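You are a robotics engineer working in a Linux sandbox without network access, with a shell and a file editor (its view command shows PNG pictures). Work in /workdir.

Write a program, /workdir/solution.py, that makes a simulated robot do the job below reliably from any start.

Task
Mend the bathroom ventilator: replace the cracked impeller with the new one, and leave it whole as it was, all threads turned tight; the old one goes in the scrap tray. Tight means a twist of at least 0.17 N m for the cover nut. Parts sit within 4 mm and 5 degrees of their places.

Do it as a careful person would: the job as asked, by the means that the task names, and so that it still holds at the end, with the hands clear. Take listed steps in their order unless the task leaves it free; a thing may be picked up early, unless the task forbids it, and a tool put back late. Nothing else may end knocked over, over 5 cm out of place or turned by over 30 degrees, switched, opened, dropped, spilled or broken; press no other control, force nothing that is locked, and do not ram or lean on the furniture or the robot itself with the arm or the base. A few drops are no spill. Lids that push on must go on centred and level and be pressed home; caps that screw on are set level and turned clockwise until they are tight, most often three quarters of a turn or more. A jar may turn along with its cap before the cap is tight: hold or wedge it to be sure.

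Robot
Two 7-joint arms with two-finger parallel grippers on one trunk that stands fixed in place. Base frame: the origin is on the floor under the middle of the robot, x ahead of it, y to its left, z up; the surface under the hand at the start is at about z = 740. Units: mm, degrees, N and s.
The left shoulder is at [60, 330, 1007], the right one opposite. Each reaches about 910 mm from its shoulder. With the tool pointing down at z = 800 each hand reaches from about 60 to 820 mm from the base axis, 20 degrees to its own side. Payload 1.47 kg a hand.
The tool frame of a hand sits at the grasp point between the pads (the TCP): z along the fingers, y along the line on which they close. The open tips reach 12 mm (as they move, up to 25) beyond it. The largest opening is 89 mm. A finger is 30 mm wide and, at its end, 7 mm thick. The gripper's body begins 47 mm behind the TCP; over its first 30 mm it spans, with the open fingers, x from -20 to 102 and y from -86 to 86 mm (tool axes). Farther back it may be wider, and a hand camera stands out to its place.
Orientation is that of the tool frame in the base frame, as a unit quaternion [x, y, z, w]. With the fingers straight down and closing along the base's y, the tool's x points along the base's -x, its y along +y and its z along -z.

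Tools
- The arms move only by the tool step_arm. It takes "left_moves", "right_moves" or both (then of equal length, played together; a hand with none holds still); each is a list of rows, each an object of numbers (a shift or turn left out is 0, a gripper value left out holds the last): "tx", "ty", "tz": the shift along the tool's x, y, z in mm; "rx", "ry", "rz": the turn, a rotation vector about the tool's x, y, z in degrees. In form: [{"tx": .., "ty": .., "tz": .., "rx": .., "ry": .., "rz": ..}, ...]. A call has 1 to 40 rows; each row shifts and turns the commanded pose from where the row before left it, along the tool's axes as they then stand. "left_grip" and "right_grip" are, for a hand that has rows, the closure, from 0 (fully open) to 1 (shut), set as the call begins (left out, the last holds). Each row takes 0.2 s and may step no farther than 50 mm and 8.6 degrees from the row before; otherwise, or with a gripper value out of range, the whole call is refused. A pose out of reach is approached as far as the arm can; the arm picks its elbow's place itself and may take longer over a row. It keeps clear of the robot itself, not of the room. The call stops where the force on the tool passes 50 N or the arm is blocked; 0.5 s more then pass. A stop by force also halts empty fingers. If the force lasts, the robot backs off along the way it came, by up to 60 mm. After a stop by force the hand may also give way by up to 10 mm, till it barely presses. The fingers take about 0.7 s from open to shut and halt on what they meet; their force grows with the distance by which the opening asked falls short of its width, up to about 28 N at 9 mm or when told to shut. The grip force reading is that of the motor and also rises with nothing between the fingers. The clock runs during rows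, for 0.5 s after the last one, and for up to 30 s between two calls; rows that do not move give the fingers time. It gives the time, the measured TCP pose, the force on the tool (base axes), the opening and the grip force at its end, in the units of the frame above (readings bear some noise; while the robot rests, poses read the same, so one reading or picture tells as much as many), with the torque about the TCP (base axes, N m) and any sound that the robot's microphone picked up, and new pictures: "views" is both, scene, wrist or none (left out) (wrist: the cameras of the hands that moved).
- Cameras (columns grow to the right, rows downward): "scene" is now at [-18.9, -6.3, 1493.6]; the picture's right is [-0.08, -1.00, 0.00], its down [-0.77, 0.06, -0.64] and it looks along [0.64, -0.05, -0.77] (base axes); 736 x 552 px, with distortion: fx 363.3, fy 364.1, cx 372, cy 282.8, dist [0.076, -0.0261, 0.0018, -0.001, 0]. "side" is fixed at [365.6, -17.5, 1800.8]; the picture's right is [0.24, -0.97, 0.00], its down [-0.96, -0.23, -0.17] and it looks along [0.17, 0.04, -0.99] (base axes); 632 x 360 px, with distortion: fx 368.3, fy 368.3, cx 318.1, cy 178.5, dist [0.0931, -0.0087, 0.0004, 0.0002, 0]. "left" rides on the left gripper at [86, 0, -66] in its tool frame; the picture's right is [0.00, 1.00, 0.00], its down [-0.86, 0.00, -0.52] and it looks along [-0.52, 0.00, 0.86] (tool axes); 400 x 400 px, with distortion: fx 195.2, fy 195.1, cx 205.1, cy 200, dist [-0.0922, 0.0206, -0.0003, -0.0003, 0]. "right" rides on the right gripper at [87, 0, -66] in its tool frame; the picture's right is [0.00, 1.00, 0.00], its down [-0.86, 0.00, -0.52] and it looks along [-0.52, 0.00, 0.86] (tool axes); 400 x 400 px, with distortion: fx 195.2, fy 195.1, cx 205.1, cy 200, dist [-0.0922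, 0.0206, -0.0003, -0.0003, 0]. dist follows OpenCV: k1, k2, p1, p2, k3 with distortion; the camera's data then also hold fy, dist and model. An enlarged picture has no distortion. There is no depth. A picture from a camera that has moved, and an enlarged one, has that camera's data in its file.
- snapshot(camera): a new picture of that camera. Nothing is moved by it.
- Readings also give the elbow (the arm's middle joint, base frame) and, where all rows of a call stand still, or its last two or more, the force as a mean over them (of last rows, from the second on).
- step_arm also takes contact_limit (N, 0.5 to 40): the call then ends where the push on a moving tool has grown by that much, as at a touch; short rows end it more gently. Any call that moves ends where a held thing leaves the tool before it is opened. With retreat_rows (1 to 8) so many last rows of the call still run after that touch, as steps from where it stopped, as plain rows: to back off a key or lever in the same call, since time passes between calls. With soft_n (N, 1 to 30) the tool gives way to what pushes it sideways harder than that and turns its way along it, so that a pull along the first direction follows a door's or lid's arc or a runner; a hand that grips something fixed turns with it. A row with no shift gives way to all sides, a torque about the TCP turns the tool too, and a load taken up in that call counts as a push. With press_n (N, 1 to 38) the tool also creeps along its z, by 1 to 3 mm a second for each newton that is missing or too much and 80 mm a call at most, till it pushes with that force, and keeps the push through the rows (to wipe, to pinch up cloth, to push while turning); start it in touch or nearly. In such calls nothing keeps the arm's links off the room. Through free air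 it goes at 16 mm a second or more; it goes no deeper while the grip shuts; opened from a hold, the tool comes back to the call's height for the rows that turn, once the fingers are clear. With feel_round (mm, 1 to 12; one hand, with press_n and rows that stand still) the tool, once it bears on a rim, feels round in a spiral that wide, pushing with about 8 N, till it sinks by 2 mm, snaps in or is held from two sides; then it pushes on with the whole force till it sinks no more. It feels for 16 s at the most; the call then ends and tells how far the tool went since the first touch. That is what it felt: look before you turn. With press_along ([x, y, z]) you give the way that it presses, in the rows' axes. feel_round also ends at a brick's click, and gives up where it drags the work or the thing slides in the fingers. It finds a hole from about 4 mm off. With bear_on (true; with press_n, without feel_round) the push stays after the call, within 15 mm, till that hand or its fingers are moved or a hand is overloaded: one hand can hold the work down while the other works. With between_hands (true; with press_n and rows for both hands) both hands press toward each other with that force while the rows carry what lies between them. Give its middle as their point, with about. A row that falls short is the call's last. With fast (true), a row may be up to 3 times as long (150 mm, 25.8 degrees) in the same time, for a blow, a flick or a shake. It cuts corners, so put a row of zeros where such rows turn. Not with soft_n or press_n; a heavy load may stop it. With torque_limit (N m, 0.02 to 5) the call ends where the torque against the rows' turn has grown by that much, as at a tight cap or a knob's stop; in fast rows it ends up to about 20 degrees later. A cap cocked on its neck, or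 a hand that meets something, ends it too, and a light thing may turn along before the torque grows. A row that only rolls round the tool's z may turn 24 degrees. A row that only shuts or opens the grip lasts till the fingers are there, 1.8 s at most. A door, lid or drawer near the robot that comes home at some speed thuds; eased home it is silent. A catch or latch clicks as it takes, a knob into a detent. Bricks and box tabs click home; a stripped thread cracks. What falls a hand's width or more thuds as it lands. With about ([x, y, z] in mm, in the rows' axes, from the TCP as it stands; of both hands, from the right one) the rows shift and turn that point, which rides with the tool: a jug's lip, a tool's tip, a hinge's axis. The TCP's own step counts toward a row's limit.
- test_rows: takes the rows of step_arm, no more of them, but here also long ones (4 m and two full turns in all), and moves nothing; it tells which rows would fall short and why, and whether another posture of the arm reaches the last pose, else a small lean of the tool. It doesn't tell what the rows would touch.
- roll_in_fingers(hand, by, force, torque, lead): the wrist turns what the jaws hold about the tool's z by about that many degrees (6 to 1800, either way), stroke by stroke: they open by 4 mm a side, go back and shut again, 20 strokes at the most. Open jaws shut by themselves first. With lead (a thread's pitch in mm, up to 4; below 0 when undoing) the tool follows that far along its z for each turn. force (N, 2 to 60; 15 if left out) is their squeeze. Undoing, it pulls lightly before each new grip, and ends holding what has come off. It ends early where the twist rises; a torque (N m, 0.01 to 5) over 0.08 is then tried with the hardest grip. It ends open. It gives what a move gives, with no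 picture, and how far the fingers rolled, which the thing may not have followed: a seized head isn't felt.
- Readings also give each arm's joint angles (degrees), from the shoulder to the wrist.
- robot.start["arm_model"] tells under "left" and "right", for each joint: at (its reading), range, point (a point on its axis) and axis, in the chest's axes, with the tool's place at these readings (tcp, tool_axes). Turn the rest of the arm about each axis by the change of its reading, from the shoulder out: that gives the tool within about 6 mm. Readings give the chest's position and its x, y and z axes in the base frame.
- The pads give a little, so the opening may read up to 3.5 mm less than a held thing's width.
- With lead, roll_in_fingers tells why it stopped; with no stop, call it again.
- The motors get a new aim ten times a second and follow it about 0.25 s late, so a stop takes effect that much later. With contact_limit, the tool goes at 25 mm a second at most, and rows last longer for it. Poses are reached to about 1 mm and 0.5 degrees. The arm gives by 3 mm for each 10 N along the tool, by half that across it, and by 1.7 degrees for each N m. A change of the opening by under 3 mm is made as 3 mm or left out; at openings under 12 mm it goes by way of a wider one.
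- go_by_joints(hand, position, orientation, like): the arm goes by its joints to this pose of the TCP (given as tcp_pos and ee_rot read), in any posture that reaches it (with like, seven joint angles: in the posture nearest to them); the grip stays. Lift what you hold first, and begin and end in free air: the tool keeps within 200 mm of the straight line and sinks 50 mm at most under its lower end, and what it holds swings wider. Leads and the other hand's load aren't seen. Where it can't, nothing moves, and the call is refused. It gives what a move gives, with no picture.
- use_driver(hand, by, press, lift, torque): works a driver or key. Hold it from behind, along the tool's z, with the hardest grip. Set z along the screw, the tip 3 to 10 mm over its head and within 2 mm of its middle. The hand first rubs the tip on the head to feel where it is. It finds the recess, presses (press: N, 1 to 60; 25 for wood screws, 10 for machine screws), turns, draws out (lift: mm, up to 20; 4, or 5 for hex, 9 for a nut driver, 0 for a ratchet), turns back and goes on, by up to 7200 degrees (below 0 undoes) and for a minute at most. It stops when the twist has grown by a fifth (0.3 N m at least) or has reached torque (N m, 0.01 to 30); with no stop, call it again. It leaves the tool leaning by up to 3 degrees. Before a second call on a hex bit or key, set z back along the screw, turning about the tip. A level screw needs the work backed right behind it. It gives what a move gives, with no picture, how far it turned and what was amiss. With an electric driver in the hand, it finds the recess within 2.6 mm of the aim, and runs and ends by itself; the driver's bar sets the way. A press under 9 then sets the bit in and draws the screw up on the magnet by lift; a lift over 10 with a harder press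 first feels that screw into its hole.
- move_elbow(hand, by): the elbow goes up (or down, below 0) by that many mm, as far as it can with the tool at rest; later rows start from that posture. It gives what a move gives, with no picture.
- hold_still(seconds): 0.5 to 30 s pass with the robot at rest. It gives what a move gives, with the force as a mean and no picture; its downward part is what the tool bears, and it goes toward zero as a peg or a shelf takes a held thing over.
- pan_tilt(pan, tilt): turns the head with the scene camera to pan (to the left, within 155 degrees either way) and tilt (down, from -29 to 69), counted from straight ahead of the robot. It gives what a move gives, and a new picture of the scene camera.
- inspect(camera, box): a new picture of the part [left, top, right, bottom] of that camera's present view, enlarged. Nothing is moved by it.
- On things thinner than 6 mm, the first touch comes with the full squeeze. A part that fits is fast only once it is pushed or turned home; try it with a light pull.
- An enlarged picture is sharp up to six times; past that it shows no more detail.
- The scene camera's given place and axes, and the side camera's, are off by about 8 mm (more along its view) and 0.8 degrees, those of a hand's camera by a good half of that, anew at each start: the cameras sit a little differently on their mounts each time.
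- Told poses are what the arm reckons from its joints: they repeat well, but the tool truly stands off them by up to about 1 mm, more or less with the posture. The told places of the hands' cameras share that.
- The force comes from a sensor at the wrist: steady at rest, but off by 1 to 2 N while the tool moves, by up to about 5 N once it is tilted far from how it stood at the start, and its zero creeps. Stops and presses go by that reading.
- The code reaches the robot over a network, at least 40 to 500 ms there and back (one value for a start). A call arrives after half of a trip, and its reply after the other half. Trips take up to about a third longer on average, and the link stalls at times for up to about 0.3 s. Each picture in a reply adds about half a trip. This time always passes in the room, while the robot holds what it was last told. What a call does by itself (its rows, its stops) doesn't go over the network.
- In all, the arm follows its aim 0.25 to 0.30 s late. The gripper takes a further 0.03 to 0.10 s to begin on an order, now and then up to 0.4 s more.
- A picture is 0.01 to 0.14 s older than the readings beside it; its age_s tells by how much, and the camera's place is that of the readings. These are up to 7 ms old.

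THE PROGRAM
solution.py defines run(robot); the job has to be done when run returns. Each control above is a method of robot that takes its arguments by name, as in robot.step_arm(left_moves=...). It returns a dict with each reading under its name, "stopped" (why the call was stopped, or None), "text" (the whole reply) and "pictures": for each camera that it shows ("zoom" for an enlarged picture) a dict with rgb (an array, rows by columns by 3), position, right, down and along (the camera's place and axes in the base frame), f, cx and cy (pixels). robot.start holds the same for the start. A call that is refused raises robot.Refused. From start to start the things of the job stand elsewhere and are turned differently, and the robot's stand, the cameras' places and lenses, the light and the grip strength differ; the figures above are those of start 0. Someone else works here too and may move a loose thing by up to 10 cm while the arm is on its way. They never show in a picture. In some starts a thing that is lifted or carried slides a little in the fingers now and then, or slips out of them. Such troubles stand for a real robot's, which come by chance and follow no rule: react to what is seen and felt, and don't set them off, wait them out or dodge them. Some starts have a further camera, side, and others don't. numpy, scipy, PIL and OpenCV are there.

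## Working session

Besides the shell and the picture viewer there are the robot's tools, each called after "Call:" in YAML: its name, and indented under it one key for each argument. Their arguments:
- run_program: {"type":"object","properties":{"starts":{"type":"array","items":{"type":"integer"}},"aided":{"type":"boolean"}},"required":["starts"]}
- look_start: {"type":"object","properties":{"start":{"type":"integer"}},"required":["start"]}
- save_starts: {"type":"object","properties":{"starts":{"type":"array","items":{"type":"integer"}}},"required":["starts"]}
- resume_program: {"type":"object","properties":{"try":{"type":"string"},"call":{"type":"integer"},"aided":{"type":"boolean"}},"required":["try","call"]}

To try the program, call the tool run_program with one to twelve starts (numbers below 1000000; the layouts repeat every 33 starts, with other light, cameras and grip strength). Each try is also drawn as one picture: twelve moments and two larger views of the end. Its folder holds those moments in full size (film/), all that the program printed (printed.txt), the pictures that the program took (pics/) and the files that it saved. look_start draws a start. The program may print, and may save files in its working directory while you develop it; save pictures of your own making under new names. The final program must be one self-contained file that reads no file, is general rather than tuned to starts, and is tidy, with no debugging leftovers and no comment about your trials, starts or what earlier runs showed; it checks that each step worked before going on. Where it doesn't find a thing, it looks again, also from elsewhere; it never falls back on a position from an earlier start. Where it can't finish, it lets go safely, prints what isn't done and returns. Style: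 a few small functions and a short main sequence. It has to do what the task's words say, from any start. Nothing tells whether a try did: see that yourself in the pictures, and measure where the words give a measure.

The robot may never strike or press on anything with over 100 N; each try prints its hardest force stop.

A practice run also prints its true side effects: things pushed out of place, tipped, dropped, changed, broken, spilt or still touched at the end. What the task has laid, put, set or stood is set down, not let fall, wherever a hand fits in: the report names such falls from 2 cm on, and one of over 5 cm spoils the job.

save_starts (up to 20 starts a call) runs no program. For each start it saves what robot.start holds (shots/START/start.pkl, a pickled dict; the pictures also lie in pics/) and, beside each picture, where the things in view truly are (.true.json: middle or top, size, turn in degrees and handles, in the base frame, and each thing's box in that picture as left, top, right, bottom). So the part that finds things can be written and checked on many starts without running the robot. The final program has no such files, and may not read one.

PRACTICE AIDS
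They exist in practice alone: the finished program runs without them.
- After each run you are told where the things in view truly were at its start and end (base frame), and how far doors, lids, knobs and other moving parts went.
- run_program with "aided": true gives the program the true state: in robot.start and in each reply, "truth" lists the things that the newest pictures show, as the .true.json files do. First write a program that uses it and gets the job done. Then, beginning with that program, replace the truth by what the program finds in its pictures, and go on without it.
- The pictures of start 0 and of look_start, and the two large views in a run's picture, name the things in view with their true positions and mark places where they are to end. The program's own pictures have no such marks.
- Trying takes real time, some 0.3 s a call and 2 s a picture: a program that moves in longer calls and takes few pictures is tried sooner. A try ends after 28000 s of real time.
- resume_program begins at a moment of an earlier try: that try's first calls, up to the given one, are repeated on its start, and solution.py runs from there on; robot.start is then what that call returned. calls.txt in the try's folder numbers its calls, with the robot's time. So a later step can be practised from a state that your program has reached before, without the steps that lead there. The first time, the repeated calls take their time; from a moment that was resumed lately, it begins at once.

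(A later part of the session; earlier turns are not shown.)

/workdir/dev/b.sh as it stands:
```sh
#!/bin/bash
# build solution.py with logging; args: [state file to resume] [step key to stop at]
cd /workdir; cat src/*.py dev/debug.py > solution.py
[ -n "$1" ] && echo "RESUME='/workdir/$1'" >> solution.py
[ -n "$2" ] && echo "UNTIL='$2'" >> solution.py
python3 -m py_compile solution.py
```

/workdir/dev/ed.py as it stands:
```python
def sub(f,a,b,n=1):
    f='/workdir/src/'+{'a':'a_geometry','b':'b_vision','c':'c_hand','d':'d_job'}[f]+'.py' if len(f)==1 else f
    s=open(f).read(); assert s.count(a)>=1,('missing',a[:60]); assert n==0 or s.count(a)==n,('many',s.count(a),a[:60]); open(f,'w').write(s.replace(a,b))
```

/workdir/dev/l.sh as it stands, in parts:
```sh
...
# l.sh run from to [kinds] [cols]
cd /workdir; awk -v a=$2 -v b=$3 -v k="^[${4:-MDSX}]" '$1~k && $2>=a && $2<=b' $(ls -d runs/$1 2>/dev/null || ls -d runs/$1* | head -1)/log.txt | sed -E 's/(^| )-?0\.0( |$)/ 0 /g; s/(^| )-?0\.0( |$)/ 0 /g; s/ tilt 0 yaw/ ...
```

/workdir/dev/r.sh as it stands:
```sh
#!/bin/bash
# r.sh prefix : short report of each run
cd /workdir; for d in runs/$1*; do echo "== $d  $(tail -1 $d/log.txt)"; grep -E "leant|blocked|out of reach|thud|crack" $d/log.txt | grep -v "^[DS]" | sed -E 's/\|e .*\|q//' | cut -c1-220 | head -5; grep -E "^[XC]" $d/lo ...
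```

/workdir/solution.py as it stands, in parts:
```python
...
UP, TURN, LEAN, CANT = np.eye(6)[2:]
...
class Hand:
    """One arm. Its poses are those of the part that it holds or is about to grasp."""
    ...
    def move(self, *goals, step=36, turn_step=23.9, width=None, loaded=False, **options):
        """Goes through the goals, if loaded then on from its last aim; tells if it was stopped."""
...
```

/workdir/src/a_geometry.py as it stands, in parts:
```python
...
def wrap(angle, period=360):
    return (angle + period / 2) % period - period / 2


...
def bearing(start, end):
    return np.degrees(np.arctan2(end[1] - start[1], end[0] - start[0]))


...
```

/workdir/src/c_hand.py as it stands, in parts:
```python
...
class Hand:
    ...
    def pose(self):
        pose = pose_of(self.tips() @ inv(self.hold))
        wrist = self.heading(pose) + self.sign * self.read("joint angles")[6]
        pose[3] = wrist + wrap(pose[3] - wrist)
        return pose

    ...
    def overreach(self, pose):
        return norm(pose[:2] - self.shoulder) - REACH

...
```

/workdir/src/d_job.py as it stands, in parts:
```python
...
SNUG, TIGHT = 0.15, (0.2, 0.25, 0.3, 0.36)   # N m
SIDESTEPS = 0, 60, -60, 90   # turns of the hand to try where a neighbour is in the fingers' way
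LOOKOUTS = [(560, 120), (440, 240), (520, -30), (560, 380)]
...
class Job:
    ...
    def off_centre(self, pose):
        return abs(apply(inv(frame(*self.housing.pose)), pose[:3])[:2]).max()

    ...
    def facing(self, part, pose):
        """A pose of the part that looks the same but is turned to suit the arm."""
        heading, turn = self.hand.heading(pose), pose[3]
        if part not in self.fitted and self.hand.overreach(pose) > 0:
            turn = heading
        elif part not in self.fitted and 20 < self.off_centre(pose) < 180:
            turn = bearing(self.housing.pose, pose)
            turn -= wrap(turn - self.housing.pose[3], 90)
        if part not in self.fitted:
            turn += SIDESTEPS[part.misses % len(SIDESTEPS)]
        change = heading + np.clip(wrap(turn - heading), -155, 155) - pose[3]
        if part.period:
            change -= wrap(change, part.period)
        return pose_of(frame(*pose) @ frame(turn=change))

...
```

```bash
cd /workdir/dev && cat > /tmp/e6.py <<'EOF'
from ed import *
sub('d','''        if part not in self.fitted and self.hand.overreach(pose) > 0:
            turn = heading
        elif part not in self.fitted and 20 < self.off_centre(pose) < 180:
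            turn = bearing(self.housing.pose, pose)
            turn -= wrap(turn - self.housing.pose[3], 90)
        if part not in self.fitted:
            turn += ''','''        if part not in self.fitted and self.hand.overreach(pose) > 0:
            turn = heading
        elif part not in self.fitted:
            if 20 < self.off_centre(pose) < 180:
                turn = bearing(self.housing.pose, pose)
                turn -= wrap(turn - self.housing.pose[3], 90)
            turn += ''')
sub('d','0, 60, -60, 90 ','0, -45, 90, 45 ')
EOF
PYTHONPATH=. python3 /tmp/e6.py; cd ..; dev/b.sh
```

```text
(no output)
```

Call:
run_program:
  starts: [23,24,25]
  aided: true

```text
start 23: the program ran to its end; ended at 1085 s after 525 calls; force stops 0; side effects: none; picture: runs/029_start23/film.png
truly, at the start (base frame, mm): new impeller middle [458.0, -16.0, 762.0], turned -118.0 degrees; inlet ring middle [645.0, 90.0, 814.0], turned -90.0 degrees; dust filter middle [645.0, 90.0, 829.0], turned -90.0 degrees; louvred cover middle [645.0, 90.0, 836.0], turned -90.0 degrees; cover nut middle [586.0, 149.0, 855.0], turned -90.0 degrees; cover nut middle [704.0, 31.0, 855.0], turned -90.0 degrees; scrap top [555.0, -250.0, 753.0], turned -90.0 degrees; scrap tray middle [555.0, -250.0, 762.0], turned -90.0 degrees; letter flap of flat 7 middle [512.0, -496.0, 1040.0], turned to -0.0 degrees (shut 0.0, open 80.0); letter box door of flat 7 middle [512.0, -496.0, 1007.0], turned to 0.0 degrees (shut 0.0, open 88.0); ventilator housing middle [645.0, 84.0, 807.0], turned -90.0 degrees; letter box lock of flat 7 middle [412.0, -510.0, 990.0], turned to 0.0 degrees (shut 0.0, open 90.0); letter box door of flat 5 middle [512.0, -496.0, 1132.0],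 turned to 0.0 degrees (shut 0.0, open 88.0); letter box lock of flat 5 middle [412.0, -510.0, 1115.0], turned to 0.0 degrees (shut 0.0, open 90.0); work board middle [615.0, 90.0, 744.0], turned -90.0 degrees; letter flap of flat 8 middle [242.0, -496.0, 1040.0], turned to -0.0 degrees (shut 0.0, open 80.0)
truly, at the end (base frame, mm): new impeller middle [646.0, 89.0, 784.0], turned 111.0 degrees; inlet ring middle [646.0, 89.0, 814.0], turned -90.0 degrees; dust filter middle [647.0, 89.0, 829.0], turned -90.0 degrees; louvred cover middle [646.0, 89.0, 836.0], turned -91.0 degrees; cover nut middle [587.0, 149.0, 855.0], turned -20.0 degrees; cover nut middle [704.0, 30.0, 855.0], turned -136.0 degrees; cracked impeller middle [556.0, -252.0, 766.0], turned 175.0 degrees; scrap top [555.0, -250.0, 753.0], turned -90.0 degrees; letter box door of flat 8 middle [242.0, -496.0, 1007.0], turned to 0.0 degrees (shut 0.0, open 88.0); letter flap of flat 8 middle [242.0, -496.0, 1040.0], turned to -0.0 degrees (shut 0.0, open 80.0); letter box lock of flat 7 middle [412.0, -510.0, 990.0], turned to 0.0 degrees (shut 0.0, open 90.0); letter box door of flat 6 middle [242.0, -496.0, 1132.0], turned to 0.0 degrees (shut 0.0, open 88.0); letter box lock of flat 5 middle [412.0, -510.0, 1115.0], turned to 0.0 degrees (shut 0.0, open 90.0); letter flap of flat 6 middle [242.0, -496.0, 1165.0], turned to -0.0 degrees (shut 0.0, open 80.0); letter box door of flat 7 middle [512.0, -496.0, 1007.0], turned to 0.0 degrees (shut 0.0, open 88.0); letter flap of flat 7 middle [512.0, -496.0, 1040.0], turned to -0.0 degrees (shut 0.0, open 80.0)
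truly, parts that move: letter flap of flat 7 turns from 0 (shut) to 80 (open) degrees: -0 at the start, -0 to -0 on the way, -0 at the end; letter box door of flat 7 turns from 0 (shut) to 88 (open) degrees: 0 at the start, 0 to 0 on the way, 0 at the end; letter box lock of flat 7 turns from 0 (shut) to 90 (open) degrees: 0 at the start, 0 to 0 on the way, 0 at the end; letter box door of flat 5 turns from 0 (shut) to 88 (open) degrees: 0 at the start, 0 to 0 on the way, 0 at the end; letter box lock of flat 5 turns from 0 (shut) to 90 (open) degrees: 0 at the start, 0 to 0 on the way, 0 at the end; letter flap of flat 8 turns from 0 (shut) to 80 (open) degrees: -0 at the start, -0 to -0 on the way, -0 at the end; letter box door of flat 8 turns from 0 (shut) to 88 (open) degrees: 0 at the start, 0 to 0 on the way, 0 at the end; letter box door of flat 6 turns from 0 (shut) to 88 (open) degrees: 0 at the start, 0 to 0 on the way, 0 at the end
take off far cover nut: the far cover nut slipped out of the fingers
take off far cover nut: the far cover nut slipped out of the fingers

start 24: the program ran to its end; ended at 899 s after 444 calls; force stops 0; side effects: none; picture: runs/029_start24/film.png
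truly, at the start (base frame, mm): new impeller middle [485.0, 60.0, 762.0], turned 129.0 degrees; inlet ring middle [645.0, 90.0, 814.0], turned -90.0 degrees; dust filter middle [645.0, 90.0, 829.0], turned -90.0 degrees; louvred cover middle [645.0, 90.0, 836.0], turned -90.0 degrees; cover nut middle [586.0, 149.0, 855.0], turned -90.0 degrees; cover nut middle [704.0, 31.0, 855.0], turned -90.0 degrees; scrap top [548.0, -123.0, 753.0], turned -91.0 degrees; scrap tray middle [548.0, -123.0, 762.0], turned -91.0 degrees; letter flap of flat 7 middle [512.0, -496.0, 1040.0], turned to -0.0 degrees (shut 0.0, open 80.0); letter box door of flat 7 middle [512.0, -496.0, 1007.0], turned to 0.0 degrees (shut 0.0, open 88.0); letter box lock of flat 7 middle [412.0, -510.0, 990.0], turned to 0.0 degrees (shut 0.0, open 90.0); letter box door of flat 5 middle [512.0, -496.0, 1132.0], turned to 0.0 degrees (shut 0.0, open 88.0); letter box lock of flat 5 middle [412.0, -510.0, 1115.0], turned to 0.0 degrees (shut 0.0, open 90.0); letter flap of flat 5 middle [512.0, -496.0, 1165.0], turned to -0.0 degrees (shut 0.0, open 80.0); letter flap of flat 8 middle [242.0, -496.0, 1040.0], turned to -0.0 degrees (shut 0.0, open 80.0); ventilator housing middle [645.0, 84.0, 807.0], turned -90.0 degrees
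truly, at the end (base frame, mm): new impeller middle [643.0, 90.0, 784.0], turned -7.0 degrees; inlet ring middle [645.0, 90.0, 814.0], turned -90.0 degrees; dust filter middle [647.0, 89.0, 829.0], turned -90.0 degrees; louvred cover middle [645.0, 91.0, 836.0], turned -90.0 degrees; cover nut middle [585.0, 149.0, 855.0], turned -23.0 degrees; cover nut middle [703.0, 31.0, 855.0], turned -24.0 degrees; cracked impeller middle [552.0, -125.0, 766.0], turned -178.0 degrees; scrap top [548.0, -123.0, 753.0], turned -91.0 degrees; letter box door of flat 8 middle [242.0, -496.0, 1007.0], turned to 0.0 degrees (shut 0.0, open 88.0); letter flap of flat 8 middle [242.0, -496.0, 1040.0], turned to -0.0 degrees (shut 0.0, open 80.0); letter box lock of flat 7 middle [412.0, -510.0, 990.0], turned to 0.0 degrees (shut 0.0, open 90.0); letter box door of flat 6 middle [242.0, -496.0, 1132.0], turned to 0.0 degrees (shut 0.0, open 88.0); letter box lock of flat 5 middle [412.0, -510.0, 1115.0], turned to 0.0 degrees (shut 0.0, open 90.0); letter flap of flat 6 middle [242.0, -496.0, 1165.0], turned to -0.0 degrees (shut 0.0, open 80.0); letter box door of flat 7 middle [512.0, -496.0, 1007.0], turned to 0.0 degrees (shut 0.0, open 88.0); letter flap of flat 7 middle [512.0, -496.0, 1040.0], turned to -0.0 degrees (shut 0.0, open 80.0)
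truly, parts that move: letter flap of flat 7 turns from 0 (shut) to 80 (open) degrees: -0 at the start, -0 to -0 on the way, -0 at the end; letter box door of flat 7 turns from 0 (shut) to 88 (open) degrees: 0 at the start, 0 to 0 on the way, 0 at the end; letter box lock of flat 7 turns from 0 (shut) to 90 (open) degrees: 0 at the start, 0 to 0 on the way, 0 at the end; letter box door of flat 5 turns from 0 (shut) to 88 (open) degrees: 0 at the start, 0 to 0 on the way, 0 at the end; letter box lock of flat 5 turns from 0 (shut) to 90 (open) degrees: 0 at the start, 0 to 0 on the way, 0 at the end; letter flap of flat 5 turns from 0 (shut) to 80 (open) degrees: -0 at the start, -0 to -0 on the way, -0 at the end; letter flap of flat 8 turns from 0 (shut) to 80 (open) degrees: -0 at the start, -0 to -0 on the way, -0 at the end; letter box door of flat 8 turns from 0 (shut) to 88 (open) degrees: 0 at the start, 0 to 0 on the way, 0 at the end

start 25: the program ran to its end; ended at 825 s after 437 calls; force stops 0; side effects: none; picture: runs/029_start25/film.png
truly, at the start (base frame, mm): new impeller middle [470.0, -35.0, 762.0], turned -31.0 degrees; inlet ring middle [645.0, 90.0, 814.0], turned -90.0 degrees; dust filter middle [645.0, 90.0, 829.0], turned -90.0 degrees; louvred cover middle [645.0, 90.0, 836.0], turned -90.0 degrees; cover nut middle [586.0, 149.0, 855.0], turned -90.0 degrees; cover nut middle [704.0, 31.0, 855.0], turned -90.0 degrees; scrap top [555.0, -250.0, 753.0], turned -90.0 degrees; letter box lock of flat 5 middle [412.0, -510.0, 1115.0], turned to 0.0 degrees (shut 0.0, open 90.0); scrap tray middle [555.0, -250.0, 762.0], turned -90.0 degrees; letter flap of flat 8 middle [242.0, -496.0, 1040.0], turned to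 -0.0 degrees (shut 0.0, open 80.0); letter box lock of flat 7 middle [412.0, -510.0, 990.0], turned to 0.0 degrees (shut 0.0, open 90.0); letter box door of flat 6 middle [242.0, -496.0, 1132.0], turned to 0.0 degrees (shut 0.0, open 88.0); letter box door of flat 8 middle [242.0, -496.0, 1007.0], turned to 0.0 degrees (shut 0.0, open 88.0); letter flap of flat 7 middle [512.0, -496.0, 1040.0], turned to -0.0 degrees (shut 0.0, open 80.0); letter box door of flat 5 middle [512.0, -496.0, 1132.0], turned to 0.0 degrees (shut 0.0, open 88.0); letter box door of flat 7 middle [512.0, -496.0, 1007.0], turned to 0.0 degrees (shut 0.0, open 88.0)
truly, at the end (base frame, mm): new impeller middle [646.0, 91.0, 784.0], turned -164.0 degrees; inlet ring middle [646.0, 90.0, 814.0], turned -88.0 degrees; dust filter middle [646.0, 90.0, 829.0], turned -89.0 degrees; louvred cover middle [646.0, 89.0, 836.0], turned -90.0 degrees; cover nut middle [586.0, 149.0, 855.0], turned -21.0 degrees; cover nut middle [704.0, 32.0, 855.0], turned -23.0 degrees; cracked impeller middle [557.0, -252.0, 766.0], turned 175.0 degrees; scrap top [555.0, -250.0, 753.0], turned -90.0 degrees; letter box door of flat 8 middle [242.0, -496.0, 1007.0], turned to 0.0 degrees (shut 0.0, open 88.0); letter flap of flat 8 middle [242.0, -496.0, 1040.0], turned to -0.0 degrees (shut 0.0, open 80.0); letter box lock of flat 7 middle [412.0, -510.0, 990.0], turned to 0.0 degrees (shut 0.0, open 90.0); letter box door of flat 6 middle [242.0, -496.0, 1132.0], turned to 0.0 degrees (shut 0.0, open 88.0); letter box lock of flat 5 middle [412.0, -510.0, 1115.0], turned to 0.0 degrees (shut 0.0, open 90.0); letter flap of flat 6 middle [242.0, -496.0, 1165.0], turned to -0.0 degrees (shut 0.0, open 80.0);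 letter box door of flat 7 middle [512.0, -496.0, 1007.0], turned to 0.0 degrees (shut 0.0, open 88.0); letter flap of flat 7 middle [512.0, -496.0, 1040.0], turned to -0.0 degrees (shut 0.0, open 80.0)
truly, parts that move: letter box lock of flat 5 turns from 0 (shut) to 90 (open) degrees: 0 at the start, 0 to 0 on the way, 0 at the end; letter flap of flat 8 turns from 0 (shut) to 80 (open) degrees: -0 at the start, -0 to -0 on the way, -0 at the end; letter box lock of flat 7 turns from 0 (shut) to 90 (open) degrees: 0 at the start, 0 to 0 on the way, 0 at the end; letter box door of flat 6 turns from 0 (shut) to 88 (open) degrees: 0 at the start, 0 to 0 on the way, 0 at the end; letter box door of flat 8 turns from 0 (shut) to 88 (open) degrees: 0 at the start, 0 to 0 on the way, 0 at the end; letter flap of flat 7 turns from 0 (shut) to 80 (open) degrees: -0 at the start, -0 to -0 on the way, -0 at the end; letter box door of flat 5 turns from 0 (shut) to 88 (open) degrees: 0 at the start, 0 to 0 on the way, 0 at the end; letter box door of flat 7 turns from 0 (shut) to 88 (open) degrees: 0 at the start, 0 to 0 on the way, 0 at the end
```

```bash
cd /workdir; dev/r.sh 029; grep -E "passed|exceed|50 N" runs/029*/log.txt | cut -c1-400
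```

```text
== runs/029_start23  END real 1316
M 111 251 l set_down/travel @ 663.3 249.5 884.4 -58.2 -0.0 -0.4  10 30 -3 in row 23 (left hand): the held thing left the tool; the commanded  ['heard: thud']
M 161 376 l set_down/travel @ 458.1 149.4 883.3 43.4 -0.1 -0.1  -34 -4 57 in row 6 (left hand): the held thing left the tool; the commanded p ['heard: thud']
C -0.65 -2.51 7.13 0.05 -0.04 -0.09 644.86 90.81 809.00 -89.99 0.00 0.00
X 111 the far cover nut slipped out of the fingers
X 161 the far cover nut slipped out of the fingers
 | . | ..... | . | . | . | . | .
== runs/029_start24  END real 1125
C 7.83 1.92 7.60 -0.52 -0.16 -0.06 645.10 89.83 809.00 -89.90 0.00 0.00
 | . | . | . | . | . | ... | ...
== runs/029_start25  END real 1048
C -1.92 -1.04 12.51 -1.13 0.09 0.31 645.12 89.82 809.00 -90.05 0.00 0.00
 | . | .. | . | . | . | ... | .............
```

```bash
cd /workdir; python3 - <<'EOF'
for r in ('028','029'):
    L=[l.split() for l in open(f'/workdir/runs/{r}_start24/calls.txt')];t=0;o=[]
    for l in L:
        o.append(('[%s%s]'%(l[3][0],l[0]) if l[3]!='step_arm' else '%.1f'%(float(l[1])-t)));t=float(l[1])
    print(r,' '.join(o[50:100]),'\n   ...',' '.join(o[-95:-15]))
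EOF
grep -E "unscrew|l tighten|strokes" runs/02[4579]*/log.txt | grep "|F" | awk '{for(i=1;i<=NF;i++)if($i=="|F"){f=sqrt($(i+1)^2+$(i+2)^2+$(i+3)^2); if(f>7)print f,$1,$2,$5,$(i+1),$(i+2),$(i+3)}}' | sort -rn | head -5
```

```text
028 [s51] 3.1 [s53] 3.7 [s55] 2.4 [i57] 1.4 2.7 2.1 1.5 3.3 4.6 1.4 3.4 3.9 1.5 3.3 3.9 1.7 3.3 3.7 1.5 3.3 3.9 0.9 3.3 3.8 1.5 3.3 1.5 3.6 0.9 3.4 1.4 3.5 1.5 3.3 2.0 1.9 0.9 6.8 [i93] 1.5 3.5 1.2 1.3 3.4 [s99] 2.8 
   ... 1.4 3.7 2.4 2.5 2.5 2.6 3.7 1.1 1.4 [i363] 2.1 [s365] 1.8 [i367] 1.5 2.7 3.1 1.4 3.4 3.8 0.9 3.3 3.8 1.5 3.3 3.9 0.9 3.5 3.7 1.7 3.5 3.7 1.5 3.3 4.0 1.5 3.7 3.6 1.7 3.3 2.3 1.3 [i396] 7.6 [g398] 2.7 [s400] 2.2 [i402] 1.6 2.7 3.0 1.4 3.4 3.8 1.5 3.3 3.9 1.0 4.2 3.7 1.5 3.3 4.5 0.9 4.1 4.6 1.4 3.4 3.8 1.5 3.6 3.6 0.9 2.1 1.2 1.4 [i431] 6.3 [s433]
029 [s51] 3.3 [s53] 2.9 [s55] 1.9 [i57] 1.5 2.8 1.7 0.9 3.4 3.7 1.5 3.3 3.8 1.1 3.4 3.7 1.5 3.4 3.7 1.5 3.3 3.8 0.9 3.3 1.5 3.6 1.4 3.3 1.7 3.7 1.5 3.4 2.0 1.9 0.9 6.8 [i90] 1.4 3.5 1.2 1.5 3.4 [s96] 3.0 [s98] 2.3 [i100] 
   ... [s350] 2.3 [i352] 1.5 3.6 2.5 3.7 1.1 1.4 [i359] 2.3 [s361] 2.4 [i363] 2.3 2.7 3.1 1.4 3.4 3.9 1.4 3.3 3.8 1.4 3.8 3.7 1.5 3.3 3.7 1.0 3.3 4.2 1.0 3.5 3.7 1.5 3.6 3.6 1.4 2.1 1.2 1.3 [i392] 8.0 [g394] 2.8 [s396] 2.8 [i398] 1.6 2.8 3.2 2.2 3.4 3.8 1.0 3.3 4.5 1.5 3.8 3.7 0.9 3.4 3.9 1.5 3.7 4.2 1.4 3.4 3.7 1.5 3.6 3.7 1.4 2.1 1.2 1.4 [i427] 6.3 [s429]
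```

```bash
cd /workdir; python3 - <<'EOF'
import difflib,re
def load(r):
    L=[l.split() for l in open(f'/workdir/runs/{r}_start24/calls.txt')];T=[0]+[float(l[1]) for l in L]
    G=[[]]
    for l,a,b in zip(L,T,T[1:]):
        G[-1].append((int(l[0]),round(b-a,1)))
        if l[3] in('snapshot','inspect'): G[-1][-1]=(int(l[0]),l[3][0]);G.append([])
    return G[:-1]
A,B=load('028'),load('029')
N={int(l.split()[1]):l.split()[4] for l in open('/workdir/runs/029_start24/log.txt') if l[0]=='M'}
print(''.join(g[-1][1] for g in A));print(''.join(g[-1][1] for g in B))
for op,a0,a1,b0,b1 in difflib.SequenceMatcher(None,[g[-1][1] for g in A],[g[-1][1] for g in B],autojunk=False).get_opcodes():
    if op!='equal': print(op,A[a0:a1],B[b0:b1]);continue
    for a,b in zip(A[a0:a1],B[b0:b1]):
        if len(a)<22 and (len(a)!=len(b) or any(abs(x[1]-y[1])>1.1 for x,y in zip(a[:-1],b[:-1]))): print(a[0][0],[x[1] for x in a],'\n   ',[x[1] for x in b],N.get(b[0][0]),N.get(b[-2][0]))
EOF
```

```text
ssssssssssiisisssiissiissiissiissiissiisisisiisiiisiiiisiiisiiisiiisiiisiisiisiissis
ssssssssssiisisssiissiissiissiissiissiisisisiisiiisiiiisiiisiiisiiisiiisiisiisiissis
7 [23.0, 's'] 
    [21.3, 's'] sight/travel sight/travel
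9 [3.5, 's'] 
    [1.8, 's'] survey/travel survey/travel
195 [1.3, 2.7, 1.4, 2.8, 1.5, 2.2, 1.5, 1.9, 1.7, 3.3, 2.0, 1.3, 3.6, 'i'] 
    [1.2, 2.8, 1.4, 2.9, 1.7, 2.1, 1.5, 3.7, 1.7, 3.5, 1.9, 1.8, 3.5, 'i'] straddle/travel set_down/travel
334 [1.5, 3.6, 2.4, 2.2, 2.3, 3.4, 1.1, 1.4, 'i'] 
    [1.6, 3.6, 2.3, 3.3, 1.1, 1.3, 'i'] put_on/check_hold put_on/release
354 [1.4, 3.7, 2.4, 2.5, 2.5, 2.6, 3.7, 1.1, 1.4, 'i'] 
    [1.5, 3.6, 2.5, 3.7, 1.1, 1.4, 'i'] put_on/check_hold put_on/release
```

```bash
cd /workdir; grep -E "pull_off" runs/029_start24/log.txt | sed -E 's/\|q [-0-9 ]+//' | cut -c1-330 | sed -n '3,6p'; for d in runs/02[4579]*; do grep -E "pull_off" $d/log.txt | sed -n '4,5p' | sed -E 's/.*\|e ([^|]*)\|F ([^|]*)\|.*/\1|\2/' | tr '\n' ' '; echo; done | head -12; cat > dev/exp_pull.py <<'EOF'

def run(robot):
    L=Hand(robot,'left');R=Hand(robot,'right')
    print('0',robot.start['left_contact_force'],robot.start['right_contact_force'])
    for i in range(8):
        L.move(L.aim+2*UP,step=1,loaded=True);r=L.reply
        print(np.round(L.pose()[2],1),r['left_contact_force'],r['right_contact_force'],r['right_tcp_pos'][2],(r['stopped'] or '')[:90],'pop' in r['text'])
EOF
cat src/*.py dev/exp_pull.py > solution.py
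```

```text
M 201 425 r pull_off/lower @ 582.9 54.9 811.8 135.0 -0.1 -37.9 |e -0.4 0.6 8.8 -0.1 |F -0.1 -0.2 0.7 |T 0.02 |w 0.0 in row 7 (right hand): the force on the tool changed by as much as  
M 202 426 r take/pull_off @ 582.8 54.8 811.6 135.1 -0.0 -39.7 |e -0.0 -0.1 -0.1 0.1 |F -5.6 -1.6 26.3 |T 0.02 |w 0.0 
M 203 430 l take/pull_off @ 626.7 98.0 831.5 45.3 -0.1 0.3 |e -0.5 0.0 -0.5 0.2 |F 0.1 -0.1 0.0 |T -0.01 |w 22.1 ['heard: pop']
M 204 432 r take/pull_off @ 578.0 48.5 836.9 135.0 -0.1 -37.9 |e -4.9 -6.4 -24.9 0.0 |F 0.1 0.1 0.6 |T 0.01 |w 0.0 
-0.3 -0.3 -0.1 -0.1 |-4.2 -2.2 25.6  -0.8 0.1 0.8 -0.2 |-0.6 -0.5 -0.2  
-0.0 0.1 -0.0 0.1 |-1.6 -2.2 21.5  0.3 0.8 -0.7 -0.1 |-0.3 0.4 0.4  
0.6 -0.2 -0.1 -0.0 |-2.1 -1.2 23.7  0.0 0.4 -1.6 0.4 |0.1 0.0 0.2  
-0.8 0.0 -0.3 0.0 |-4.5 -2.1 24.5  -0.6 0.9 -0.5 0.3 |-0.1 -0.2 0.5  
-0.2 0.1 -0.3 0.0 |-6.0 -2.8 29.0  -0.1 0.3 0.6 -0.3 |-0.9 -0.1 -0.3  
-0.4 0.2 -0.1 -0.1 |-3.1 0.0 22.5  -0.5 0.1 0.0 -0.0 |0.6 -0.6 -0.6  
-0.4 0.1 -0.3 0.0 |-3.0 -1.1 25.2  -0.5 1.4 -0.6 0.1 |0.1 -0.5 0.0  
0.1 0.1 0.0 0.2 |-4.6 -1.7 22.3  -1.0 0.2 -0.8 -0.0 |0.4 0.1 -0.2  
0.2 -0.2 -0.1 0.1 |-4.4 -1.9 25.5  -0.7 0.1 0.1 0.1 |-0.3 -0.2 -0.1  
0.2 0.1 -0.1 0.0 |-2.5 -1.8 22.2  -0.2 -0.2 0.2 0.0 |0.0 0.2 -0.1  
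-0.3 0.0 -0.2 0.0 |-3.1 -0.1 22.0  0.0 -0.0 -1.0 -0.3 |-0.1 0.1 0.0  
0.2 -0.0 0.0 -0.0 |-3.1 -0.5 22.2  0.0 0.6 -1.4 -0.0 |-0.2 0.3 0.2  
```

Call:
resume_program:
  try: "028_start24"
  call: 201

```text
start 24: the program ran to its end; ended at 440 s after 8 calls; force stops 0; side effects: xf case is still touched; xf spinner is still touched; picture: runs/030_start24/film.png
truly, at the start (base frame, mm): new impeller middle [485.0, 60.0, 762.0], turned 129.0 degrees; inlet ring middle [645.0, 90.0, 814.0], turned -90.0 degrees; dust filter middle [645.0, 90.0, 829.0], turned -90.0 degrees; louvred cover middle [645.0, 90.0, 836.0], turned -90.0 degrees; cover nut middle [586.0, 149.0, 855.0], turned -90.0 degrees; cover nut middle [704.0, 31.0, 855.0], turned -90.0 degrees; scrap top [548.0, -123.0, 753.0], turned -91.0 degrees; scrap tray middle [548.0, -123.0, 762.0], turned -91.0 degrees; letter flap of flat 7 middle [512.0, -496.0, 1040.0], turned to -0.0 degrees (shut 0.0, open 80.0); letter box door of flat 7 middle [512.0, -496.0, 1007.0], turned to 0.0 degrees (shut 0.0, open 88.0); letter box lock of flat 7 middle [412.0, -510.0, 990.0], turned to 0.0 degrees (shut 0.0, open 90.0); letter box door of flat 5 middle [512.0, -496.0, 1132.0], turned to 0.0 degrees (shut 0.0, open 88.0); letter box lock of flat 5 middle [412.0, -510.0, 1115.0], turned to 0.0 degrees (shut 0.0, open 90.0); letter flap of flat 5 middle [512.0, -496.0, 1165.0], turned to -0.0 degrees (shut 0.0, open 80.0); letter flap of flat 8 middle [242.0, -496.0, 1040.0], turned to -0.0 degrees (shut 0.0, open 80.0); ventilator housing middle [645.0, 84.0, 807.0], turned -90.0 degrees
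truly, at the end (base frame, mm): new impeller middle [705.0, 285.0, 762.0], turned -6.0 degrees; inlet ring middle [356.0, 273.0, 749.0], turned -90.0 degrees; dust filter middle [557.0, 374.0, 759.0], turned -90.0 degrees; louvred cover middle [343.0, 98.0, 767.0], turned -90.0 degrees; spinner cap middle [626.0, 99.0, 822.0], turned -90.0 degrees; cover nut middle [611.0, 283.0, 757.0], turned -55.0 degrees; cover nut middle [549.0, 284.0, 757.0], turned 57.0 degrees; cracked impeller middle [625.0, 100.0, 784.0], turned -90.0 degrees; scrap top [548.0, -123.0, 753.0], turned -91.0 degrees; ventilator housing middle [625.0, 93.0, 807.0], turned -90.0 degrees; work board middle [615.0, 90.0, 744.0], turned -90.0 degrees; scrap tray middle [548.0, -123.0, 762.0], turned -91.0 degrees; leaflet middle [893.0, 107.0, 873.0], turned -90.0 degrees
truly, parts that move: letter flap of flat 7 turns from 0 (shut) to 80 (open) degrees: -0 at the start, -0 to -0 on the way, -0 at the end; letter box door of flat 7 turns from 0 (shut) to 88 (open) degrees: 0 at the start, 0 to 0 on the way, 0 at the end; letter box lock of flat 7 turns from 0 (shut) to 90 (open) degrees: 0 at the start, 0 to 0 on the way, 0 at the end; letter box door of flat 5 turns from 0 (shut) to 88 (open) degrees: 0 at the start, 0 to 0 on the way, 0 at the end; letter box lock of flat 5 turns from 0 (shut) to 90 (open) degrees: 0 at the start, 0 to 0 on the way, 0 at the end; letter flap of flat 5 turns from 0 (shut) to 80 (open) degrees: -0 at the start, -0 to -0 on the way, -0 at the end; letter flap of flat 8 turns from 0 (shut) to 80 (open) degrees: -0 at the start, -0 to -0 on the way, -0 at the end; letter box door of flat 8 turns from 0 (shut) to 88 (open) degrees: 0 at the start, 0 to 0 on the way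, 0 at the end
0 [3.0, -0.4, 0.3] [-2.3, -2.3, 25.5]
800.0 [4.5, -1.1, -2.6] [-5.0, -4.7, 32.0] 830.0  False
800.0 [6.4, -1.8, -5.7] [-5.1, -4.7, 32.1] 830.0  False
800.0 [8.2, -2.5, -8.8] [-5.3, -4.7, 32.3] 830.0  False
800.0 [10.5, -3.6, -13.4] [-5.6, -4.8, 32.4] 830.0  False
810.6 [0.3, -0.3, 0.3] [-4.9, -4.6, 32.1] 830.0  True
812.3 [0.1, -0.1, 0.0] [-4.5, -4.4, 31.5] 830.0  False
814.2 [0.0, -0.1, -0.1] [-4.4, -4.4, 31.6] 830.0  False
816.1 [0.2, -0.2, -0.1] [-4.4, -4.4, 31.7] 830.0  False
```

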